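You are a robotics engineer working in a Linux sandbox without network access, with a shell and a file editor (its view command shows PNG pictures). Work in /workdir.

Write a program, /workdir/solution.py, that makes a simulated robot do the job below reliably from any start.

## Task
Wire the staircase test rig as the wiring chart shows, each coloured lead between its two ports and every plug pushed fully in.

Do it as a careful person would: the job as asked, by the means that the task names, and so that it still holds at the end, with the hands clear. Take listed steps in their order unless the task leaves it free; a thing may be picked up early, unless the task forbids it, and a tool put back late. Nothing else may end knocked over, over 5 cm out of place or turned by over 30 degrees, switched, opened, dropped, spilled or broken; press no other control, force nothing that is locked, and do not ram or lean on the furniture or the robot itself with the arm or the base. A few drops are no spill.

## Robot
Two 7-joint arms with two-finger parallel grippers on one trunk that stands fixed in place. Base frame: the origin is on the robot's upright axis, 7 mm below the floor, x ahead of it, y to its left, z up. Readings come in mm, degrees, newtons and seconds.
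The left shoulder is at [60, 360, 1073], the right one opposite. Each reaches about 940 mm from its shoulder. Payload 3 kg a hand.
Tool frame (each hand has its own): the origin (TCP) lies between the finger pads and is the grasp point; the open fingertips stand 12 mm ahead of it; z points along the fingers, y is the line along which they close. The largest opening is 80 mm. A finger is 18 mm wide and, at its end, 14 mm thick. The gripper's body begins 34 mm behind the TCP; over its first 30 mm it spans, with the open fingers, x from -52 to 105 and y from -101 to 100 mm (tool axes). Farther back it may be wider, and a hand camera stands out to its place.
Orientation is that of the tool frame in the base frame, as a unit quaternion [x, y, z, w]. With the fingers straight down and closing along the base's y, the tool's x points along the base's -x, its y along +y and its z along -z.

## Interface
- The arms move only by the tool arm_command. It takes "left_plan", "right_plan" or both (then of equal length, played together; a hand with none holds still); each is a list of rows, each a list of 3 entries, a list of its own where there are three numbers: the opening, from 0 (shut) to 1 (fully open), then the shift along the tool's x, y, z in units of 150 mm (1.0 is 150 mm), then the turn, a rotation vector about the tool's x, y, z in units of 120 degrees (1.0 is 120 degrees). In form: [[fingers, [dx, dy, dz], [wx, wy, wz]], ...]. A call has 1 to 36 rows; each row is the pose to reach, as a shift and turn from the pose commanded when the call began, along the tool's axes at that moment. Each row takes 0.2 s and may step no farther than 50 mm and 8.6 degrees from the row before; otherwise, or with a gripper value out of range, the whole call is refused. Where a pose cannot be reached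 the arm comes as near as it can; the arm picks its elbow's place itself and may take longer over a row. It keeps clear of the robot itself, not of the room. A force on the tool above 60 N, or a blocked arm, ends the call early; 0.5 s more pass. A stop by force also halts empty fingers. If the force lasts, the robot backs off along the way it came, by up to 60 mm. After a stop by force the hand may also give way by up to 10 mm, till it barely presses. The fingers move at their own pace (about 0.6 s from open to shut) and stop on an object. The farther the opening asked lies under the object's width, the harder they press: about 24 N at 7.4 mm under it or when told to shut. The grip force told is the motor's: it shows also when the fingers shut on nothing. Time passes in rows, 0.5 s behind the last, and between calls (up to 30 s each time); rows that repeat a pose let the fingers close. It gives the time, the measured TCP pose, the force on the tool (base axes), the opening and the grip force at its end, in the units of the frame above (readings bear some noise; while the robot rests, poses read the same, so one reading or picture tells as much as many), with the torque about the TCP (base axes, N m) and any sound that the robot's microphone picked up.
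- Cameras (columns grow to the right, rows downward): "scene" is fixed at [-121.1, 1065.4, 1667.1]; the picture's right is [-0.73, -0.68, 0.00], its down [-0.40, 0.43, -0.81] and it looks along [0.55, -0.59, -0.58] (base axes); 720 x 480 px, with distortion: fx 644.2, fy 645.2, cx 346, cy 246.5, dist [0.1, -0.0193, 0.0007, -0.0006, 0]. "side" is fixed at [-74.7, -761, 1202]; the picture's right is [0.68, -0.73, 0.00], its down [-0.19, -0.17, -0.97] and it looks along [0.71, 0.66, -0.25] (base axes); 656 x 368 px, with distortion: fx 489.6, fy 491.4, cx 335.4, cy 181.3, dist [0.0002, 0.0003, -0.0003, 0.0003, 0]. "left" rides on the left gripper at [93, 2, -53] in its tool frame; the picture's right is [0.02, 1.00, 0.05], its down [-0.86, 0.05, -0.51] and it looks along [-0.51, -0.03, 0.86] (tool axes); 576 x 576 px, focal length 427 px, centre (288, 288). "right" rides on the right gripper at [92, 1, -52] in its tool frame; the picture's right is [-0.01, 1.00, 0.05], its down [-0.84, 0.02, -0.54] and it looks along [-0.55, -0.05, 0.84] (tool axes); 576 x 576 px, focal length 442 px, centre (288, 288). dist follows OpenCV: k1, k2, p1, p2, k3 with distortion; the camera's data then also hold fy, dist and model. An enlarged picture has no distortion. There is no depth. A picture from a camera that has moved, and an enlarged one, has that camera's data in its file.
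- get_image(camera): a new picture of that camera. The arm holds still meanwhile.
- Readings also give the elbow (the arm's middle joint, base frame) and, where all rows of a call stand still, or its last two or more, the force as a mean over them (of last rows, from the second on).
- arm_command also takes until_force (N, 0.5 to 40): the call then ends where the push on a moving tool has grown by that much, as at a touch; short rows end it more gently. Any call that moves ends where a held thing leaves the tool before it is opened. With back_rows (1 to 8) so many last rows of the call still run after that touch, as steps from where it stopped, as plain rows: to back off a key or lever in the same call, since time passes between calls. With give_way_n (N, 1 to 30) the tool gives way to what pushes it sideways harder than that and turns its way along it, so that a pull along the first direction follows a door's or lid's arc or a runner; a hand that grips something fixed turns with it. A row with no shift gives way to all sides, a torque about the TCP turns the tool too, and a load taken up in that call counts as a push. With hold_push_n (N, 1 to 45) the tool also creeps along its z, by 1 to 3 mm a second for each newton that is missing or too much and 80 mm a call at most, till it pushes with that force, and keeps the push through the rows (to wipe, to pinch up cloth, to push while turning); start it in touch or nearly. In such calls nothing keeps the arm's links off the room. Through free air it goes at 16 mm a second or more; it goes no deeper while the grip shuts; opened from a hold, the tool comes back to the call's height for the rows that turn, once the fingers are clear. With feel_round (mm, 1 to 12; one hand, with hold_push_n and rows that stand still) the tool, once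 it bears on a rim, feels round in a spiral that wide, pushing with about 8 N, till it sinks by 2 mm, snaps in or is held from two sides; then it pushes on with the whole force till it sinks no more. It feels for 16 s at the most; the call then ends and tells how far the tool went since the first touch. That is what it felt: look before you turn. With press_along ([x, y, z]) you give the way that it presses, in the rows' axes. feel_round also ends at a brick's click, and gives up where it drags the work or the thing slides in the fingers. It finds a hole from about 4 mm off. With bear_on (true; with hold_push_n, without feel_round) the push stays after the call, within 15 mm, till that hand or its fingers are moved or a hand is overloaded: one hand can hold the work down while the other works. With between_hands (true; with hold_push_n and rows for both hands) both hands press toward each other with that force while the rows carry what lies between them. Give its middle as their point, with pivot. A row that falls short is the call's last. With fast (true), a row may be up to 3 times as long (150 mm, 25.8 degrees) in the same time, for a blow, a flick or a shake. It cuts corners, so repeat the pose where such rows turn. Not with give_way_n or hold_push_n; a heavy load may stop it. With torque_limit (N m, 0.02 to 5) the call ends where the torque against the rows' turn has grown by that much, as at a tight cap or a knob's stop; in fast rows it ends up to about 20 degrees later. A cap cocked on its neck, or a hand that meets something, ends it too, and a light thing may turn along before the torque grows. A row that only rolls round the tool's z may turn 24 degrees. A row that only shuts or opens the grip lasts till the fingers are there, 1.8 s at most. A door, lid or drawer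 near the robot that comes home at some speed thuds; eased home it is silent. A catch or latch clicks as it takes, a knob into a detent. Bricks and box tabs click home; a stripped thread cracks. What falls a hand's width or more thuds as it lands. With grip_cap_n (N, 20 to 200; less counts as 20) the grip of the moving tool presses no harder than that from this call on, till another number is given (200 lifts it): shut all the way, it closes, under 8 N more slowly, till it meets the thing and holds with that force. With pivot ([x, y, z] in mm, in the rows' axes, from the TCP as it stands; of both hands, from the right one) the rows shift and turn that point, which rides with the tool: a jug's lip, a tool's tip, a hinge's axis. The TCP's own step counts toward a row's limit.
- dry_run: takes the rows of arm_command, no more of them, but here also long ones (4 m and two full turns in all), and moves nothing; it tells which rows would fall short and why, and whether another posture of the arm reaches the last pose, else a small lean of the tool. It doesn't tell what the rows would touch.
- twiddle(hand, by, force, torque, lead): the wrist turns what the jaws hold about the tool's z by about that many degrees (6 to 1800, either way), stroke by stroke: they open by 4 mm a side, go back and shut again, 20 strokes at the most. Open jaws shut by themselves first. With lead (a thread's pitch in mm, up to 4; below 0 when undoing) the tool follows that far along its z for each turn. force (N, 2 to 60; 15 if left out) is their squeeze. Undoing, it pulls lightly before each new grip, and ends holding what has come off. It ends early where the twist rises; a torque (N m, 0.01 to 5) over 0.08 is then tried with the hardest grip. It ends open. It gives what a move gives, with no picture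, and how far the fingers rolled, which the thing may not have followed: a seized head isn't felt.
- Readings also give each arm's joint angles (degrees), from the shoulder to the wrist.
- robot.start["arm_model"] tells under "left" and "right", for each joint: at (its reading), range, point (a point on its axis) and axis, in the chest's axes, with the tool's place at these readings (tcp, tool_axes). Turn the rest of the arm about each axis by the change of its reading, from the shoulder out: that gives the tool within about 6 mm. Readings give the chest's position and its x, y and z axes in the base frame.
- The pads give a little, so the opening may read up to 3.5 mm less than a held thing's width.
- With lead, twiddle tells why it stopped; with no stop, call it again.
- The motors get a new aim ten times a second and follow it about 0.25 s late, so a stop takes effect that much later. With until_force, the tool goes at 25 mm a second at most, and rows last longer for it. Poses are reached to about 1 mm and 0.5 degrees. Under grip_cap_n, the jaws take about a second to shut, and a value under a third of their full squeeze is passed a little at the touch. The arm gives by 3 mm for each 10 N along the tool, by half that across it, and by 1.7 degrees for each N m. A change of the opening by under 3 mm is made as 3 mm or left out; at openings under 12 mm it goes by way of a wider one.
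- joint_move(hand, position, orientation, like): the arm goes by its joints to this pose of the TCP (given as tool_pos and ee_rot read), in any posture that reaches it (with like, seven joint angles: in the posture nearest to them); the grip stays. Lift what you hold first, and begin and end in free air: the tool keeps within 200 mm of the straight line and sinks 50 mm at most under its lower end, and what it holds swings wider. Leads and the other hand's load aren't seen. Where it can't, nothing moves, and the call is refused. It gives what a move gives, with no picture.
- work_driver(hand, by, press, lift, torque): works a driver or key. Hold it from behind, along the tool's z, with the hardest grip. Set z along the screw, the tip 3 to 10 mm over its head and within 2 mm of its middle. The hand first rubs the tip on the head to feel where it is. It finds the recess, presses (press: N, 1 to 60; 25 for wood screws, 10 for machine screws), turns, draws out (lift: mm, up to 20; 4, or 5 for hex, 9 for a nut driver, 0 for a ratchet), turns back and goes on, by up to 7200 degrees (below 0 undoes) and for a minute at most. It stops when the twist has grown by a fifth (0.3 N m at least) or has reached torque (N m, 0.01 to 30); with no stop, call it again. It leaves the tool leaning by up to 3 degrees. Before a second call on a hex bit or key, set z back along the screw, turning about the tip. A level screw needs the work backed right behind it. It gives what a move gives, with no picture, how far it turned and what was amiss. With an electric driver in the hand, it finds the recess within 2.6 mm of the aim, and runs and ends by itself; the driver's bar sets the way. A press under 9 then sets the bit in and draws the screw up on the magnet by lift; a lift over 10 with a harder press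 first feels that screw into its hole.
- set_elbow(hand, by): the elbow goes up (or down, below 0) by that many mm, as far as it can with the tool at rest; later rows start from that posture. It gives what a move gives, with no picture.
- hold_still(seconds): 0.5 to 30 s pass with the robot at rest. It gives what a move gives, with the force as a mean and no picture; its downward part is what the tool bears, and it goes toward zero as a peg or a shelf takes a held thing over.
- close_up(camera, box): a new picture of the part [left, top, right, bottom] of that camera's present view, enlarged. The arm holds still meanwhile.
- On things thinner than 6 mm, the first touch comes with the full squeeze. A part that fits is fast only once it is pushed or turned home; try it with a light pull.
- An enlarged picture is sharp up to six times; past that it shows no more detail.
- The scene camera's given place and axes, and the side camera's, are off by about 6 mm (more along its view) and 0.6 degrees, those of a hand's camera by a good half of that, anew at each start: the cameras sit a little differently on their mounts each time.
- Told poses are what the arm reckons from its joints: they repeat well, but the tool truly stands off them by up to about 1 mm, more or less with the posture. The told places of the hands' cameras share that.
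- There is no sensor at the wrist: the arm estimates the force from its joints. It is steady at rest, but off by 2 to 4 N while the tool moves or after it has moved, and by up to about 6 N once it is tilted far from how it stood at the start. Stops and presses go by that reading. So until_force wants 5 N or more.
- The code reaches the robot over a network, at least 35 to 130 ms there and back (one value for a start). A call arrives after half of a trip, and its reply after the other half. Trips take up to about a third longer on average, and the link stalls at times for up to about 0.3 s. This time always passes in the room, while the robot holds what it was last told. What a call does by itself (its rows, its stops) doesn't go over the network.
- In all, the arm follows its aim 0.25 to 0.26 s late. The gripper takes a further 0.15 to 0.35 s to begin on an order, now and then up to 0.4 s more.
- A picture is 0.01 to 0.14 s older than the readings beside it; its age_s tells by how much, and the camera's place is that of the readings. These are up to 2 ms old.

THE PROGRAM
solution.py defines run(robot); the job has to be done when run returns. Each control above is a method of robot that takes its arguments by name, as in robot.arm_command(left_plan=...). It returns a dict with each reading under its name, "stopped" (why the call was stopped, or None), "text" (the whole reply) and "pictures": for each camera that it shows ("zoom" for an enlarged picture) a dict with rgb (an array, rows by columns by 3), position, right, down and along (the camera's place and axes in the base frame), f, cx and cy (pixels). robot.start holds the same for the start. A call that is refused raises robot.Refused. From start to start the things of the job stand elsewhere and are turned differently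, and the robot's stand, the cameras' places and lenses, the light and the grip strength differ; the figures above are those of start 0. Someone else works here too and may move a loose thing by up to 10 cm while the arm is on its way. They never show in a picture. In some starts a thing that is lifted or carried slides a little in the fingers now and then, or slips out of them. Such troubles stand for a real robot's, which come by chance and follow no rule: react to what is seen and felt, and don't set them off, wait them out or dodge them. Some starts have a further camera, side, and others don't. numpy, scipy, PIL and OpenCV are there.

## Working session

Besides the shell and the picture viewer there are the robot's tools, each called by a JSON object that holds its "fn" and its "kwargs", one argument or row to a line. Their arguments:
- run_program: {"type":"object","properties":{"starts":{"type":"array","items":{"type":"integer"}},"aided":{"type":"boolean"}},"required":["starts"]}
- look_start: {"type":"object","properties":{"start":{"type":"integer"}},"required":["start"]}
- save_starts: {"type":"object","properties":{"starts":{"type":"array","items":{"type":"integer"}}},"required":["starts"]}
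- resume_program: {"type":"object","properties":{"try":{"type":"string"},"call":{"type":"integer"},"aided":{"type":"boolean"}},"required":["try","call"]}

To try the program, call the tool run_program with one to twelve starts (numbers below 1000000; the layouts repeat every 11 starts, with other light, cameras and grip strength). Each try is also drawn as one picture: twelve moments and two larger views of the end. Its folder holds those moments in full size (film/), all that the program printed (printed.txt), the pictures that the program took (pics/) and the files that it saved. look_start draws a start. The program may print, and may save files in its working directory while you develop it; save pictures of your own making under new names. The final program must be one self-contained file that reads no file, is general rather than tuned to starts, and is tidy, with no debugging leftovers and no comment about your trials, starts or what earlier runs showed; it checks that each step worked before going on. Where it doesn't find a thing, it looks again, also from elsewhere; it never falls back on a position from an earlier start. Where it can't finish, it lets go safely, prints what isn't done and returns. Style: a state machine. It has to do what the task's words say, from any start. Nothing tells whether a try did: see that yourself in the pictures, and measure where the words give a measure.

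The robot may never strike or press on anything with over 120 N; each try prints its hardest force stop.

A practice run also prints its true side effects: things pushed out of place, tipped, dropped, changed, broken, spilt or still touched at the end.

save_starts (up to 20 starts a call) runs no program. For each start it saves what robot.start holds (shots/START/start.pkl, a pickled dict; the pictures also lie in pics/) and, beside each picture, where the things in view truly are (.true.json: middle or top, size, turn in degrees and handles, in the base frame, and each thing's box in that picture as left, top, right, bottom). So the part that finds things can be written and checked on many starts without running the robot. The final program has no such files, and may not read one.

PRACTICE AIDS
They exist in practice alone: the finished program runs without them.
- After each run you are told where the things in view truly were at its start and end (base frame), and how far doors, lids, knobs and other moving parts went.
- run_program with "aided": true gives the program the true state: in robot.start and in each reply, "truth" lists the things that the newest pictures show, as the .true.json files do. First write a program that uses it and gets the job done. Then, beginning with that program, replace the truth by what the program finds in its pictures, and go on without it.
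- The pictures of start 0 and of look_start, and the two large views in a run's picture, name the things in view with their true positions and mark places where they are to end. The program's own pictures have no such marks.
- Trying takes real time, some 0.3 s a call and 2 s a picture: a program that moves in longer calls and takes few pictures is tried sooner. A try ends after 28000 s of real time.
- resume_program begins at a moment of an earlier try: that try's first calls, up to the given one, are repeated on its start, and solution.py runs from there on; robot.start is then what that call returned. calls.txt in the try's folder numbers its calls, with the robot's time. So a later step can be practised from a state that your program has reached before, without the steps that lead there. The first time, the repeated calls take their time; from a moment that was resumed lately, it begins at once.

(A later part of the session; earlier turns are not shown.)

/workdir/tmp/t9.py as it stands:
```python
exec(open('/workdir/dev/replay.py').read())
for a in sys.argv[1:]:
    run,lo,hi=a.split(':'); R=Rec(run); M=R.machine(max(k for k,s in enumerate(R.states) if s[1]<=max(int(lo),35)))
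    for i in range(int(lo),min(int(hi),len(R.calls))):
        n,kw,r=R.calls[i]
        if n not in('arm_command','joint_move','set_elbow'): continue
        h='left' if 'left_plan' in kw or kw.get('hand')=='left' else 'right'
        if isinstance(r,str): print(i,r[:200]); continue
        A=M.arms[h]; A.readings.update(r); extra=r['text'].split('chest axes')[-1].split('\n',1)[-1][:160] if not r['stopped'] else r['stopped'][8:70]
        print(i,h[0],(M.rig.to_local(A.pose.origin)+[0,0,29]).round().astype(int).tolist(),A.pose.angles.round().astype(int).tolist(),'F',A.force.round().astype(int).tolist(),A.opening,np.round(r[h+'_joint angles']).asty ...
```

View /workdir/tmp/m.png

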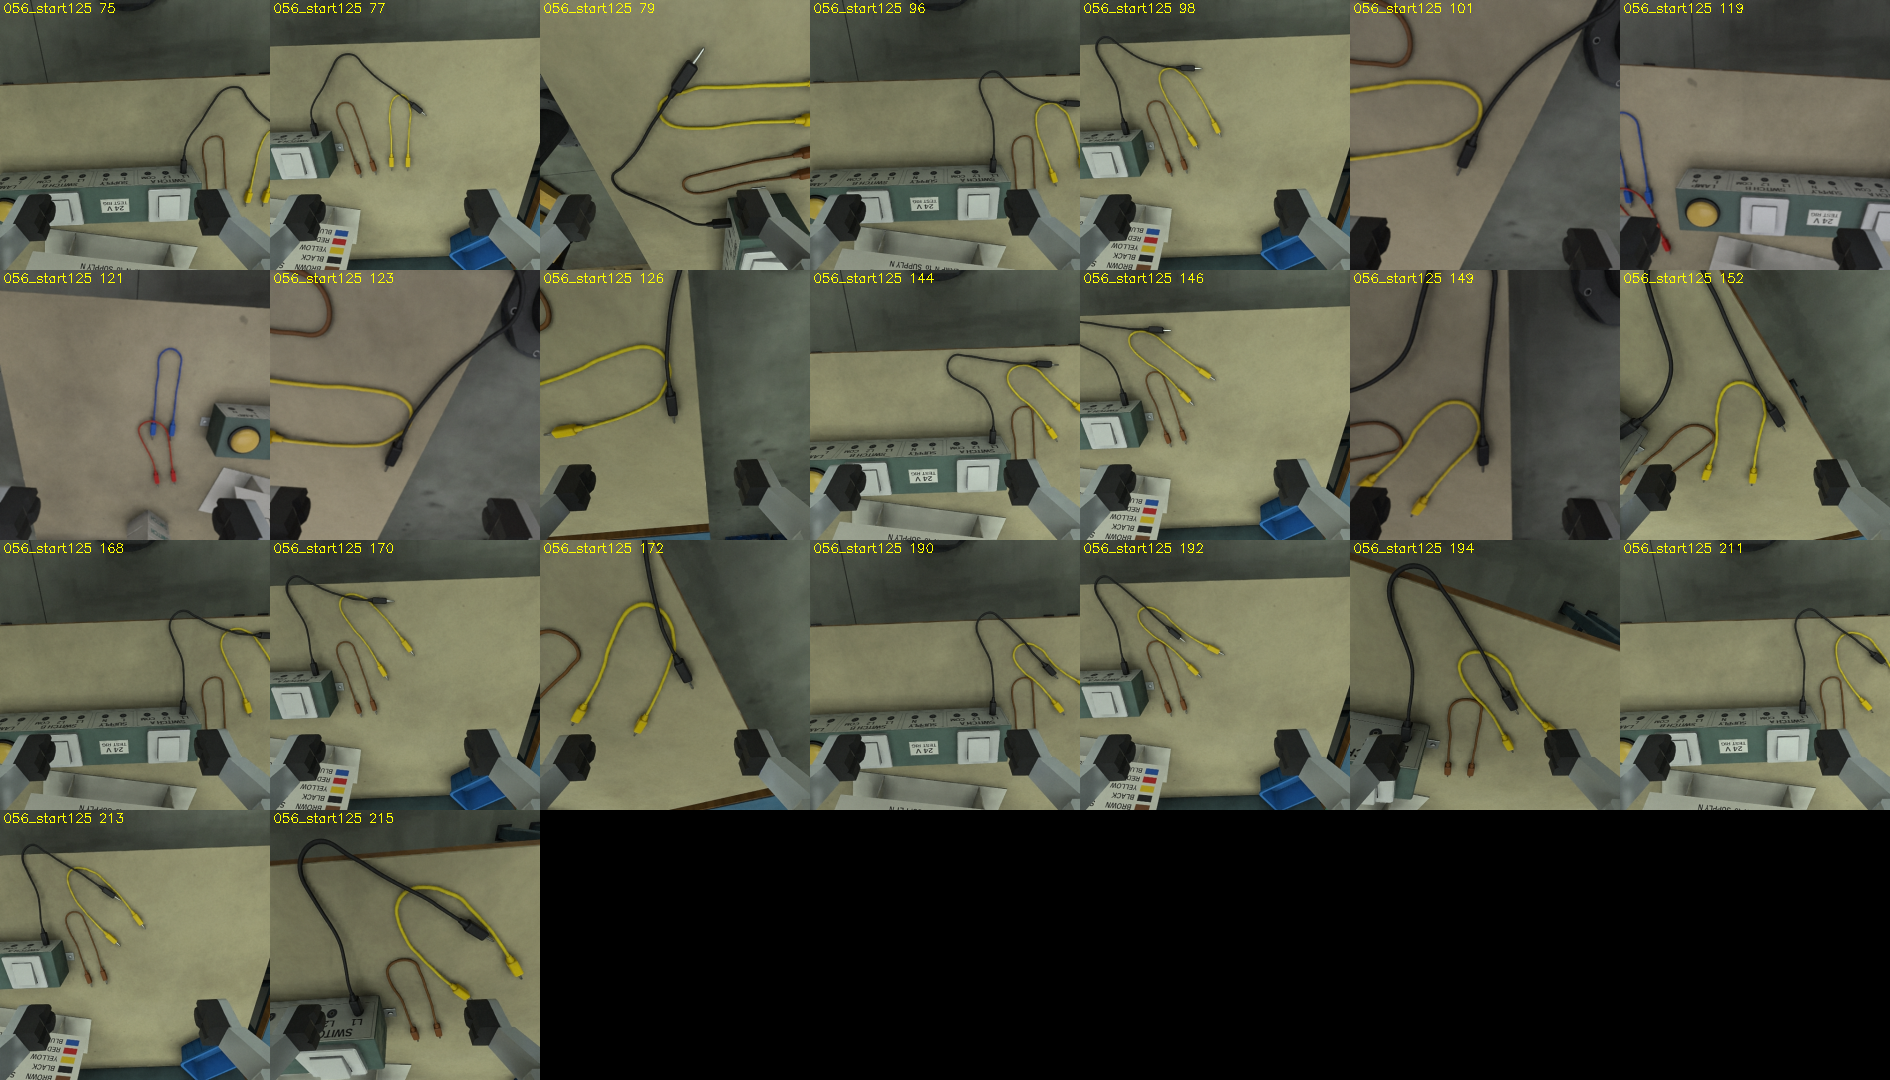

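```bash
cd /workdir && grep -B4 -A8 pull_out runs/056_start119/printed.txt | cut -c1-120; python3 tmp/t9.py 056_start119:89:115 | cut -c1-110; grep -B4 -A8 TROUBLE runs/056_start120/printed.txt | cut -c1-120; cat runs/056_*/printed.txt | grep "   gap" | awk '{print $3}' | sort -n | awk '{a[NR]=$1} END{print "gaps",NR,a[1],a[int(NR/2)],a[NR-1],a[NR]}'
```

```text
[72 133s] carry 
[73 146s] aim 
[78 152s] insert port 1 tilt 19.2 place [-15.5   0.   14.8] free 15.0
[93 172s] push depth 3.3 off [-1.1 -2.1]
[96 177s] pull_out 
[101 184s] aim 
[105 188s] aim 
[109 191s] insert port 1 tilt 12.2 place [-16.4  -0.   13.3] free 15.0
[112 198s] push depth 7.4 off [-1.3  0.1]
[114 201s] release 
[120 212s] check_seat 
[120 212s] survey 
[125 222s] choose 
89 l [-37, 154, 39] [2, 19, 0] F [-2, -3, 1] 11.6 [37, 51, -13, 95, 0, 18, 32] in row 6 (left hand): the force
90 l [-39, 154, 36] [1, 19, 0] F [0, -3, 2] 11.6 [37, 51, -13, 95, 0, 18, 31] 
91 l [-38, 153, 36] [1, 19, 0] F [0, -2, 2] 11.6 [37, 51, -13, 95, 0, 18, 31] 
92 l [-32, 153, 36] [0, 19, 0] F [-1, -6, 0] 11.6 [36, 52, -12, 93, 0, 19, 30] in row 12 (left hand): the forc
93 l [-29, 152, 36] [1, 18, 0] F [-33, -2, 9] 11.6 [36, 52, -12, 92, 0, 20, 30] 
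94 l [-28, 152, 37] [1, 18, 0] F [-45, 0, 12] 11.6 [36, 53, -12, 92, 0, 21, 30] 
95 l [-28, 152, 37] [1, 18, 0] F [-51, 0, 13] 11.6 [35, 53, -12, 91, 1, 21, 30] 
96 l [-28, 152, 37] [1, 18, 0] F [-27, -4, 7] 11.6 [35, 53, -12, 92, 1, 21, 30] 
97 l [-28, 152, 37] [1, 18, 0] F [-7, -7, 4] 11.6 [35, 52, -12, 92, 1, 20, 30] 
98 l [-28, 152, 37] [1, 19, -1] F [14, -12, -1] 11.6 [36, 52, -12, 93, 1, 19, 30] 
99 l [-39, 155, 35] [1, 19, 0] F [0, -2, 1] 11.6 [37, 51, -13, 96, 0, 17, 31] 
100 l [-46, 153, 38] [1, 19, 0] F [0, -1, 1] 11.6 [38, 50, -13, 97, 0, 17, 32] 
101 l [-80, 153, 63] [2, 19, 0] F [1, -2, 0] 11.6 [42, 43, -16, 106, -1, 15, 34] 
103 l [-80, 154, 48] [1, 19, 0] F [1, -1, 2] 11.6 [41, 45, -14, 106, 0, 13, 33] 
105 l [-79, 154, 63] [1, 12, 0] F [0, -1, 0] 11.6 [36, 43, -10, 102, 2, 25, 29] 
107 l [-79, 153, 49] [1, 12, 0] F [-1, -1, 3] 11.6 [36, 45, -10, 101, 2, 24, 30] 
109 l [-39, 154, 40] [1, 12, 0] F [-2, 0, 2] 11.6 [34, 51, -9, 91, 2, 28, 28] 
110 l [-37, 154, 39] [1, 12, 0] F [-2, 0, 3] 11.6 [33, 51, -9, 90, 2, 28, 27] 
111 l [-27, 153, 39] [1, 12, 0] F [-6, -5, 0] 11.6 [32, 53, -8, 88, 2, 29, 26] 
112 l [-20, 152, 39] [1, 12, 0] F [-24, 1, 6] 11.6 [32, 54, -8, 85, 2, 31, 26] heard: snap
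113 l [-20, 152, 39] [1, 11, 0] F [-37, 2, 10] 11.6 [31, 54, -8, 85, 2, 31, 26] 
114 l [-20, 153, 39] [1, 12, 0] F [-6, -3, 1] 11.6 [32, 54, -8, 86, 2, 30, 26] 
[320 666s] choose 
[320 666s] approach red cord right [ -64. -260.] [80. 25.] op 18 -> [-225. -390.] 110
[322 671s] touch_down red cord right [ -65. -256.] [76. 25.] op 18 -> [-225. -390.] 108
[326 680s] grip 
  TROUBLE grip: the fingers closed to 0.0 mm | None
[328 682s] recover 
[335 709s] survey 
[339 716s] choose 
[339 716s] approach red cord right [ -66. -262.] [88. 25.] op 18 -> [-225. -390.] 118
[341 720s] touch_down red cord right [ -68. -262.] [87. 25.] op 18 -> [-225. -390.] 117
[345 729s] grip 
[347 731s] drag 
[354 751s] survey 
gaps 120 -1.2 0.4 1.0 1.2
```

```bash
cd /workdir && cat dev/build.sh && dev/build.sh final && python3 dev/lint.py; wc -l solution.py; grep -n "DEV_\|open(\|pickle\|imwrite\|\.save" solution.py | head
```

```text
#!/bin/bash
# usage: build.sh [final] | build.sh "python options"
cd /workdir
if [ "$1" = final ]; then cat src/*.py > solution.py; else (cat src/*.py; sed "s/^#OPTIONS/$1/" dev/tail.py) > solution.py; fi
python3 -m pyflakes solution.py 2>/dev/null; python3 -c "import ast;ast.parse(open('solution.py').read())"; wc -l solution.py
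1700 solution.py
unused []
undefined ['trouble']
long []
1700 solution.py
```

```bash
cd /workdir && sed -n 1,520p solution.py
```

```text
"""Wires the staircase test rig as its chart shows.

The hand cameras find the rig, read the chart and map the leads on the bench. Each plug is then taken,
sighted by the other hand, felt into its port and pushed home; a lead that lies badly is first drawn
into the open. The states are the methods of WiringMachine.
"""

import contextlib
import itertools

import cv2
import numpy as np
from scipy import ndimage, optimize
from scipy.spatial.transform import Rotation

SIDE = {"left": 1, "right": -1}
OTHER = {"left": "right", "right": "left"}
UP = np.array([0.0, 0.0, 1.0])

# The robot (mm, degrees).
SHOULDER, PARKED = np.array([60.0, 360.0, 1073.0]), np.array([450.0, 470.0, 1050.0])
FULL_OPENING, EMPTY_GRIP = 80.0, 0.35
FINGER_TIP, FINGER_HALF_WIDTH, FINGER_THICKNESS = 12.0, 9.0, 14.0
WRIST_BACK, WRIST_ASIDE, WRIST_REACH = 207.0, 88.0, 695.0
TWIST_MIDDLE, TWIST_REACH = -45.0, 150.0
ELBOW_UP = (-20.0, 0.0, 140.0, 0.0, 60.0)

# The rig at scale 1. Its frame: origin amid the ports, x into the face, y to the left, z up.
PORT_Y = np.array([191.0, 153.0, 115.0, 63.7, 25.7, -25.7, -63.7, -101.7, -153.0, -191.0])
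PORT_HEIGHT = 29.0
DISC_RADIUS = 7.3
RING_RADII = (2.3, 2.9)
RIG_DEPTH, RIG_HALF_LENGTH = 88.0, 223.0
RIG_HEIGHT, ROCKER_HEIGHT, BRACKET_HEIGHT = 70.0, 88.0, 8.0
BENCH_GUESS = 740.0

# How far the chart's stand reaches in front of its row of dots, and beyond the row's ends.
CHART_FRONT, CHART_SIDE = 115.0, 55.0

# A lead at scale 1. A plug's frame: origin where the pin leaves the body, x along the pin.
PIN, BODY, BOOT = 15.0, 29.4, 10.5
HALF_BODY, BODY_ROUNDING, BOOT_RADII, CORD_RADIUS = 6.0, 2.4, (4.2, 2.6), 1.8
CORD_LENGTH = 330.0

# What a pixel or a cell of the bench map shows: a lead's colour (its index) or one of the rest.
COLOURS = ("brown", "black", "yellow", "red", "blue")
BROWN, BLACK, YELLOW, RED, BLUE, FREE, BLOCKED, UNSEEN = range(8)


class Trouble(Exception):
    """A step did not work out."""


def heading(yaw, pitch=0.0):
    yaw, pitch = np.radians([yaw, pitch])
    return np.array([np.cos(yaw) * np.cos(pitch), np.sin(yaw) * np.cos(pitch), np.sin(pitch)])


def yaw_of(vector):
    return float(np.degrees(np.arctan2(vector[1], vector[0])))


def wrap(angle):
    return (angle + 180.0) % 360.0 - 180.0


def apart(a, b):
    """The distance seen from above."""
    return float(np.hypot(a[0] - b[0], a[1] - b[1]))


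def box(*ranges):
    """The corners of a box, or the points of a grid."""
    return np.array(list(itertools.product(*ranges)), float)


def disc_kernel(radius):
    size = 2 * int(round(radius)) + 1
    return cv2.getStructuringElement(cv2.MORPH_ELLIPSE, (size, size))


def grown(mask, radius):
    return cv2.dilate(mask.astype(np.uint8), disc_kernel(radius)) > 0


def distance_to(mask):
    return cv2.distanceTransform((~mask).astype(np.uint8), cv2.DIST_L2, 5)


class Frame:
    """A place and three axes (the columns of a matrix) in the base frame."""

    def __init__(self, origin, axes):
        self.origin = np.array(origin, float)
        self.axes = np.array(axes, float)

    @staticmethod
    def pointing(origin, yaw, pitch=0.0):
        return Frame(origin, Rotation.from_euler("ZY", [yaw, -pitch], degrees=True).as_matrix())

    @property
    def bearing(self):
        return yaw_of(self.axes[:, 0])

    def to_base(self, local):
        return self.origin + np.asarray(local, float) @ self.axes.T

    def to_local(self, points):
        return (np.asarray(points, float) - self.origin) @ self.axes


class Pose(Frame):
    """A tool pose: fingers down, camera behind, facing `yaw`, the fingertips swung ahead by `tilt`."""

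    def __init__(self, origin, yaw, tilt=0.0, roll=0.0):
        turn = Rotation.from_euler("ZXY", [yaw, roll, 180.0 - tilt], degrees=True)
        super().__init__(origin, turn.as_matrix())
        self.yaw, self.tilt, self.roll = yaw, tilt, roll

    @property
    def angles(self):
        return np.array([self.yaw, self.tilt, self.roll])

    def shifted(self, by):
        return Pose(self.origin + by, *self.angles)

    def at_height(self, z):
        return self.shifted((z - self.origin[2]) * UP)

    def towards(self, goal, step, turn=8.0):
        """Evenly spaced poses up to the goal."""
        shift, swing = goal.origin - self.origin, goal.angles - self.angles
        count = int(np.ceil(max(np.linalg.norm(shift) / step, np.linalg.norm(swing) / turn)))
        return [Pose(self.origin + shift * k / count, *(self.angles + swing * k / count))
                for k in range(1, count + 1)]


class Picture(Frame):
    """A hand camera's picture; `mount` corrects the told place (mm) and axes (degrees)."""

    def __init__(self, data, mount):
        told = np.column_stack([data["right"], data["down"], data["along"]])
        super().__init__(data["position"] + told @ mount[:3],
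                         told @ Rotation.from_rotvec(mount[3:], degrees=True).as_matrix())
        self.data, self.rgb, self.f = data, data["rgb"], data["f"]
        self.centre = np.array([data["cx"], data["cy"]]) - 0.5

    def project(self, points):
        local = self.to_local(points)
        return self.centre + self.f * local[..., :2] / np.maximum(local[..., 2:], 1.0)

    def rays(self, pixels):
        return (np.asarray(pixels, float) - self.centre) / self.f @ self.axes[:, :2].T + self.axes[:, 2]

    def on_plane(self, pixels, point, normal=UP):
        rays = self.rays(pixels)
        return self.origin + rays * ((point - self.origin) @ normal / (rays @ normal))[..., None]

    def resample(self, image, points, outside=0):
        """The image's values at a grid of points in space."""
        pixels = np.clip(self.project(points), -1e4, 1e4).astype(np.float32)
        return cv2.remap(image, pixels, None, cv2.INTER_LINEAR, borderValue=outside)

    def covering(self, *solids):
        """A mask of the pixels that convex solids, given by their corners, cover."""
        mask = np.zeros(self.rgb.shape[:2], np.uint8)
        for corners in solids:
            ahead = self.to_local(corners)[:, 2] > 10
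            if not ahead.all():
                corners = np.concatenate([np.linspace(a, b, 30) for a, b in itertools.combinations(corners, 2)])
                corners = corners[self.to_local(corners)[:, 2] > 10]
            if len(corners):
                cv2.fillConvexPoly(mask, cv2.convexHull(self.project(corners).round().astype(np.int32)), 1)
        return mask > 0

    def grey(self):
        return self.rgb.astype(np.float32).mean(axis=2)


class Arm:
    """One arm with its gripper and camera, and the rig's place as this arm finds it."""

    def __init__(self, robot, name, readings):
        self.robot, self.name, self.readings = robot, name, readings
        self.side = SIDE[name]
        self.shoulder = SHOULDER * [1, self.side, 1]
        self.parked = Pose(PARKED * [1, self.side, 1], 0.0)
        self.rig, self.mount = None, np.zeros(6)
        self.asked_opening = FULL_OPENING
        self.last_yaw = 0.0
        self.port_offset = 0.0
        self.heard_snap = False
        self.first_picture, self.first_pose = robot.start["pictures"][name], self.pose

    def call(self, control, **arguments):
        reply = getattr(self.robot, control)(**arguments)
        self.readings.update(reply)
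        self.heard_snap |= "snap" in str(reply.get("heard"))
        return reply

    @property
    def opening(self):
        return self.readings[self.name + "_opening"]

    @property
    def holds_plug(self):
        return self.asked_opening == 0 and self.opening > 1.5 * HALF_BODY

    @property
    def force(self):
        return np.array(self.readings[self.name + "_wrist_force"])

    @property
    def is_twisted(self):
        """Straight moves can roll the upper arm and the forearm round, towards the ends of their ranges."""
        _, _, upper_arm, _, forearm, _, _ = self.readings[self.name + "_joint angles"]
        return abs(upper_arm) > 70 or abs(forearm) > 100

    @property
    def pose(self):
        yaw, roll, pitch = Rotation.from_quat(self.readings[self.name + "_ee_rot"]).as_euler("ZXY", degrees=True)
        yaw = self.last_yaw + wrap(yaw - self.last_yaw)
        return Pose(self.readings[self.name + "_tool_pos"], yaw, wrap(180.0 - pitch), roll)

    def unwound(self, origin, yaw):
        """The same yaw, counted from the middle of the last joint's range."""
        middle = yaw_of(origin - self.shoulder) + self.side * TWIST_MIDDLE
        return middle + wrap(yaw - middle)

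    def reaches(self, pose):
        x, y, z = pose.to_local(self.shoulder)
        twist = self.side * (pose.yaw - yaw_of(pose.origin - self.shoulder))
        return (np.hypot(np.hypot(x, y) - WRIST_ASIDE, z + WRIST_BACK) < WRIST_REACH
                and abs(twist - TWIST_MIDDLE) < TWIST_REACH)

    def is_at(self, pose):
        turn = Rotation.from_matrix(self.pose.axes.T @ pose.axes).magnitude()
        return np.linalg.norm(self.pose.origin - pose.origin) < 5 and np.degrees(turn) < 3

    def rows(self, poses):
        here = self.pose
        return [[self.asked_opening / FULL_OPENING, (here.to_local(pose.origin) / 150.0).tolist(),
                 (Rotation.from_matrix(here.axes.T @ pose.axes).as_rotvec(degrees=True) / 120.0).tolist()]
                for pose in poses]

    def path(self, goals, step, turn):
        poses = [self.pose]
        for goal in goals:
            poses += poses[-1].towards(goal, step, turn)
        return poses[1:] or poses

    def move(self, *goals, step=40.0, turn=7.0, **options):
        """Goes through the poses in straight lines. Gives why it was stopped, or None."""
        poses = self.path(goals, step, turn)
        for first in range(0, len(poses), 36):
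            part = poses[first:first + 36]
            reply = self.call("arm_command", **{self.name + "_plan": self.rows(part)}, **options)
            here = self.pose
            self.last_yaw = min(part, key=lambda pose: abs(wrap(pose.yaw - here.yaw))).yaw
            if reply["stopped"]:
                return reply["stopped"]
        return None

    def untwist(self):
        """Goes by the joints to the parking place, with the elbow up."""
        swing = yaw_of(self.parked.origin - self.shoulder)
        orientation = Rotation.from_matrix(self.parked.axes).as_quat()
        self.last_yaw = self.parked.yaw
        with contextlib.suppress(self.robot.Refused):
            self.call("joint_move", hand=self.name, position=self.parked.origin.tolist(),
                      orientation=orientation.tolist(), like=[swing, *ELBOW_UP, swing])

    def can_follow(self, *goals):
        reply = self.robot.dry_run(**{self.name + "_plan": self.rows(self.path(goals, 150.0, 30.0)[:36])})
        return "fall short" not in reply["text"]

    def set_fingers(self, opening):
        self.asked_opening = opening
        self.move(self.pose)
        return self.opening

    def view_from(self, pose):
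        """The camera's geometry with the tool at that pose."""
        data = dict(self.first_picture)
        data["position"] = pose.to_base(self.first_pose.to_local(data["position"]))
        for axis in ("right", "down", "along"):
            data[axis] = pose.axes @ self.first_pose.axes.T @ data[axis]
        return Picture(data, self.mount)

    def viewpoint(self, eye, target, below=0.0):
        """The pose whose camera, at `eye`, has the target `below` degrees under the picture's middle."""
        upright = self.view_from(Pose(np.zeros(3), 0.0))
        lean = np.degrees(np.arctan2(upright.axes[0, 2], -upright.axes[2, 2]))
        sight = np.asarray(target, float) - eye
        pose = Pose(eye, yaw_of(sight), np.degrees(np.arctan2(np.hypot(*sight[:2]), -sight[2])) - lean - below)
        return pose.shifted(eye - self.view_from(pose).origin)

    def look(self):
        return Picture(self.call("get_image", camera=self.name)["pictures"][self.name], self.mount)

    def look_closer(self, point, radius):
        """An enlarged picture of what lies within `radius` of a point."""
        view = self.view_from(self.pose)
        size = view.rgb.shape[0]
        half = int(np.clip(view.f * radius / view.to_local(point)[2], size / 12, size / 2))
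        col, row = np.clip(view.project(point), half, size - half).astype(int).tolist()
        reply = self.call("close_up", camera=self.name, box=[col - half, row - half, col + half, row + half])
        return Picture(reply["pictures"]["zoom"], self.mount)

    def fingers(self, margin):
        """Convex solids round the fingers as they stand."""
        inner, wide = self.opening / 2 - margin, FINGER_HALF_WIDTH + margin
        outer = self.opening / 2 + FINGER_THICKNESS + margin
        tip = box((-wide, wide), (inner, outer), (-10, FINGER_TIP + margin))
        root = np.vstack([box((-wide, wide), (inner, outer), [-5]),
                          box((-wide - 2, wide + 2), (inner, outer + 13), (-20, -45))])
        return [self.pose.to_base(solid * [1, side, 1]) for solid in (tip, root) for side in (1, -1)]


class Rig(Frame):
    """The test rig's port face."""

    def __init__(self, origin, yaw, scale):
        super().__init__(origin, Frame.pointing(origin, yaw).axes)
        self.yaw, self.scale = yaw, scale
        self.inward, self.leftward = self.axes[:, 0], self.axes[:, 1]
        self.ports = self.origin + np.outer(PORT_Y * scale, self.leftward)
        self.bench = self.origin[2] - PORT_HEIGHT * scale
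        self.depth, self.half_length = RIG_DEPTH * scale, RIG_HALF_LENGTH * scale

    def spot(self, x, y, height=0.0):
        """A point by its place in the rig's frame and its height over the bench."""
        return self.to_base([x, y, self.bench + height - self.origin[2]])

    def solid(self, margin):
        ends = (-self.half_length - margin, self.half_length + margin)
        case = box((-margin, self.depth + margin), ends, (0, RIG_HEIGHT * self.scale + margin))
        controls = box((20, self.depth - 20), (-self.half_length + 30, self.half_length - 40), [ROCKER_HEIGHT])
        return np.array([self.spot(*corner) for corner in np.vstack([case, controls])])

    def distance(self, points):
        """How far points lie outside the rig's outline, seen from above; below 0 inside."""
        local = self.to_local(points)
        x, y = np.abs(local[..., 0] - self.depth / 2) - self.depth / 2, np.abs(local[..., 1]) - self.half_length
        return np.hypot(np.maximum(x, 0), np.maximum(y, 0)) + np.minimum(np.maximum(x, y), 0)

    def faces(self, points):
        """Whether points lie before the ports, where the cords of seated plugs hang."""
        local = self.to_local(points)
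        return (local[..., 0] < 0) & (np.abs(local[..., 1]) < self.half_length + 20)

    def seat(self, port):
        """The frame of a plug that is fully in that port."""
        return Frame(self.ports[port], self.axes)


def peak_offset(before, at, after):
    return 0.5 * (before - after) / min(before - 2 * at + after, -1e-9)


def find_discs(picture, rig, middle, half_size, per_mm, least, upper_part=False):
    """Pixels of the dark port discs that show on a patch of the rig's face, the best first."""
    across, down = (np.arange(-half, half, 1 / per_mm) for half in half_size)
    grid = middle + across[None, :, None] * rig.leftward - down[:, None, None] * UP
    grey = picture.grey()
    face = picture.resample(grey, grid, float(np.median(grey)))
    reach = int(1.4 * DISC_RADIUS * per_mm)
    radius = np.hypot(*np.mgrid[-reach:reach + 1, -reach:reach + 1]) / (per_mm * rig.scale)
    pattern = (radius > DISC_RADIUS) + 0.7 * ((radius > RING_RADII[0]) & (radius < RING_RADII[1]))
    pattern = cv2.GaussianBlur(pattern.astype(np.float32), (0, 0), 0.4 * per_mm)
    if upper_part:
        pattern = pattern[:reach + int(1.5 * per_mm)]
    match = cv2.matchTemplate(face, pattern, cv2.TM_CCOEFF_NORMED)
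    depth = cv2.matchTemplate(face, pattern, cv2.TM_CCOEFF) / (pattern.var() * pattern.size)
    match[depth < 10] = 0
    peaks = (match == ndimage.maximum_filter(match, 2 * reach)) & (match > least)
    found = []
    for row, col in sorted(np.argwhere(peaks[1:-1, 1:-1]) + 1, key=lambda at: -match[tuple(at)])[:40]:
        y = across[col + reach] + peak_offset(*match[row, col - 1:col + 2]) / per_mm
        z = down[row + reach] + peak_offset(*match[row - 1:row + 2, col]) / per_mm
        found.append(picture.project(middle + y * rig.leftward - z * UP))
    return np.reshape(found, (-1, 2))


def find_rig(picture, target):
    """The rig, roughly, from the spacing of its ports in a picture aimed at `target`; or None."""
    facing = Rig(target, yaw_of(target - picture.origin), 1.0)
    spots = picture.on_plane(find_discs(picture, facing, target, (330, 130), 1.5, 0.6), target)
    best, best_score = None, 6.0
    for a, b in itertools.permutations(spots, 2):
        length, yaw = np.linalg.norm(a - b), yaw_of(a - b) - 90.0
        if length < 180 or abs(wrap(yaw)) > 50:
            continue
        for i, j in itertools.combinations(range(len(PORT_Y)), 2):
            scale = length / (PORT_Y[i] - PORT_Y[j])
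            if 0.8 < scale < 1.25:
                ports = a + np.outer(PORT_Y - PORT_Y[i], (a - b) * scale / length)
                miss = np.linalg.norm(ports[:, None] - spots, axis=2).min(axis=1)
                score = np.clip(1 - (miss / 4.0) ** 2, 0, 1).sum()
                if score > best_score:
                    best, best_score = Rig((ports[0] + ports[-1]) / 2, wrap(yaw), scale), score
    return best


def sight_ports(picture, rig):
    """The ports that show in a picture: their numbers and pixels."""
    pixels = find_discs(picture, rig, rig.origin, (240, 65), 3.0, 0.8)
    if not len(pixels):
        return np.zeros(0, int), pixels
    offsets = picture.on_plane(pixels, rig.origin, rig.inward)[:, None] - rig.ports
    numbers = np.linalg.norm(offsets, axis=2).argmin(axis=1)
    offsets = offsets[np.arange(len(pixels)), numbers]
    rim = picture.f * 1.5 * DISC_RADIUS / picture.to_local(rig.ports[numbers])[:, 2:]
    good = np.linalg.norm(offsets - np.median(offsets, axis=0), axis=1) < 9
    good &= np.all((pixels > rim) & (pixels < picture.rgb.shape[0] - rim), axis=1)
    return numbers[good], pixels[good]


def add_sighting(sightings, picture, rig):
    """One view leaves the rig's size and distance open, so the second one tries several that fit the first."""
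    guesses = [rig]
    if len(sightings) == 1:
        eye = np.array(sightings[0][0]["position"])
        guesses += [Rig(eye + k * (rig.origin - eye), rig.yaw, k * rig.scale) for k in (0.97, 1.03, 0.94, 1.06)]
    numbers, pixels = max((sight_ports(picture, guess) for guess in guesses), key=lambda seen: len(seen[0]))
    sightings.append((picture.data, numbers, pixels))


def adjust(rig, sightings):
    """Fits the rig and the camera's seat on its mount to all sightings. Also gives the error left (mm)."""
    def errors(values):
        ports = Rig(values[:3], *values[3:5]).ports
        parts = []
        for data, numbers, pixels in sightings:
            picture = Picture(data, values[5:])
            mm_per_pixel = picture.to_local(ports[numbers])[:, 2:] / picture.f
            parts.append(((picture.project(ports[numbers]) - pixels) * mm_per_pixel).ravel())
        return np.concatenate(parts)

    def weighted(values):
        return np.r_[errors(values) / 0.5, (values[4] - 1) / 0.03, values[5:8] / 4.0, values[8:] / 0.4]

    fit = optimize.least_squares(weighted, np.r_[rig.origin, rig.yaw, rig.scale, np.zeros(6)],
                                 loss="soft_l1", f_scale=2.0, x_scale="jac").x
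    return Rig(fit[:3], *fit[3:5]), fit[5:], float(np.sqrt(np.mean(errors(fit) ** 2)))


CHART_INKS = np.array([[0.63, 0.4, 0.28], [0.25, 0.25, 0.27], [1.1, 0.95, 0.22], [1.0, 0.25, 0.22], [0.25, 0.45, 1.0]])


def read_wiring(picture, rig):
    """Each colour's two ports, from the chart's row of ten coloured dots, and the pixels of its ends; or None."""
    ratio = cv2.GaussianBlur(picture.rgb.astype(np.float32), (0, 0), 0.8) / (cv2.medianBlur(picture.rgb, 31) + 1.0)
    ink = np.clip(1 - ratio.min(axis=2), 0, 1).astype(np.float32)
    roundish = cv2.GaussianBlur(cv2.erode(ink, disc_kernel(1)), (0, 0), 2.0)
    rows, cols = np.nonzero((roundish == ndimage.maximum_filter(roundish, 11)) & (roundish > 0.25))
    dots = np.column_stack([cols, rows])
    unlike = np.linalg.norm(ratio[rows, cols, None] - CHART_INKS, axis=2)
    rightward = picture.project(rig.ports[-1]) - picture.project(rig.ports[0])

    even = (PORT_Y[0] - PORT_Y) / np.ptp(PORT_Y)
    slants = np.linspace(-0.3, 0.4, 15)[:, None]
    spacings = even * (1 + slants) / (1 + slants * even)
    best, least = None, 0.012
    for first, last in itertools.permutations(dots, 2):
        span = last - first
        length = np.linalg.norm(span)
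        if length < 150 or span @ rightward < 0.85 * length * np.linalg.norm(rightward):
            continue
        in_line = np.flatnonzero(np.abs((dots - first) @ [span[1], -span[0]]) < 3.0 * length)
        if len(in_line) < len(PORT_Y):
            continue
        gaps = np.abs(spacings[..., None] - (dots[in_line] - first) @ span / length ** 2)
        misses = gaps.min(axis=2).max(axis=1)
        row = unlike[in_line[gaps[misses.argmin()].argmin(axis=1)]]
        wiring = {colour: np.flatnonzero(row.argmin(axis=1) == colour).tolist() for colour in range(len(COLOURS))}
        if misses.min() < least and row.min(axis=1).max() < 0.35 and all(len(two) == 2 for two in wiring.values()):
            best, least = (wiring, (first, last)), misses.min()
    return best


def triangulate(pictures, pixels):
    """The point nearest to the lines of sight through a pixel of each picture."""
    rays = [picture.rays(pixel) for picture, pixel in zip(pictures, pixels)]
    across = [np.eye(3) - np.outer(ray, ray) / (ray @ ray) for ray in rays]
    return np.linalg.solve(sum(across), sum(part @ picture.origin for part, picture in zip(across, pictures)))


def relative_to_bench(picture, likely_bench):
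    """The picture's colours as multiples of the bench top's colour around each pixel."""
    rgb = cv2.GaussianBlur(picture.rgb.astype(np.float32), (0, 0), 0.7) + 2.0
    small = cv2.resize(rgb, None, fx=0.25, fy=0.25, interpolation=cv2.INTER_AREA)
    typical = np.median(rgb[likely_bench] if likely_bench.any() else rgb.reshape(-1, 3), axis=0)
    bench = np.broadcast_to(typical, small.shape)
    for _ in range(3):
        change = np.log(small / bench)
        alike = ((np.ptp(change, axis=2) < 0.1) & (np.abs(change.mean(axis=2)) < 0.25)).astype(np.float32)
        weight = cv2.GaussianBlur(alike, (0, 0), 8)[..., None]
        bench = (cv2.GaussianBlur(small * alike[..., None], (0, 0), 8) + 1e-3 * typical) / (weight + 1e-3)
    return rgb / cv2.resize(bench, rgb.shape[1::-1])


def label_colours(ratio):
    """For each pixel the lead colour that it shows, or FREE. Red and brown are told apart by whole patches."""
    r, g, b = np.moveaxis(ratio, -1, 0)
    hue, redness = np.clip((g - b) / np.maximum(r - b, 0.05), -0.1, 1.5), np.log(r / g)
    labels = np.full(r.shape, FREE, np.uint8)
    labels[((b - r) / b > 0.62) | (((b - r) / b > 0.42) & (b > 0.95))] = BLUE
    labels[(hue > 0.62) & ((r - b) / r > 0.42) & (r > 0.6)] = YELLOW
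    reddish = (hue <= 0.62) & (redness > 0.186) & ((r - b) / r > 0.17) & (g < 0.9)
    pure = reddish & ~grown(labels != FREE, 2)
    cover, patch_redness, patch_hue = (cv2.GaussianBlur((pure * value).astype(np.float32), (0, 0), 4)
                                       for value in (1, redness, hue))
    on_red_lead = patch_redness - 0.57 * patch_hue > (0.23 + 0.37 * cover) * cover
    labels[reddish & on_red_lead & (redness * cover > 0.55 * patch_redness)] = RED
    labels[~grown(labels != FREE, 2) & reddish & ~on_red_lead] = BROWN
    labels[~grown(labels != FREE, 2) & (np.maximum(r, g) < np.where(b > 1.15 * r, 0.64, 0.56))] = BLACK
    return labels
```

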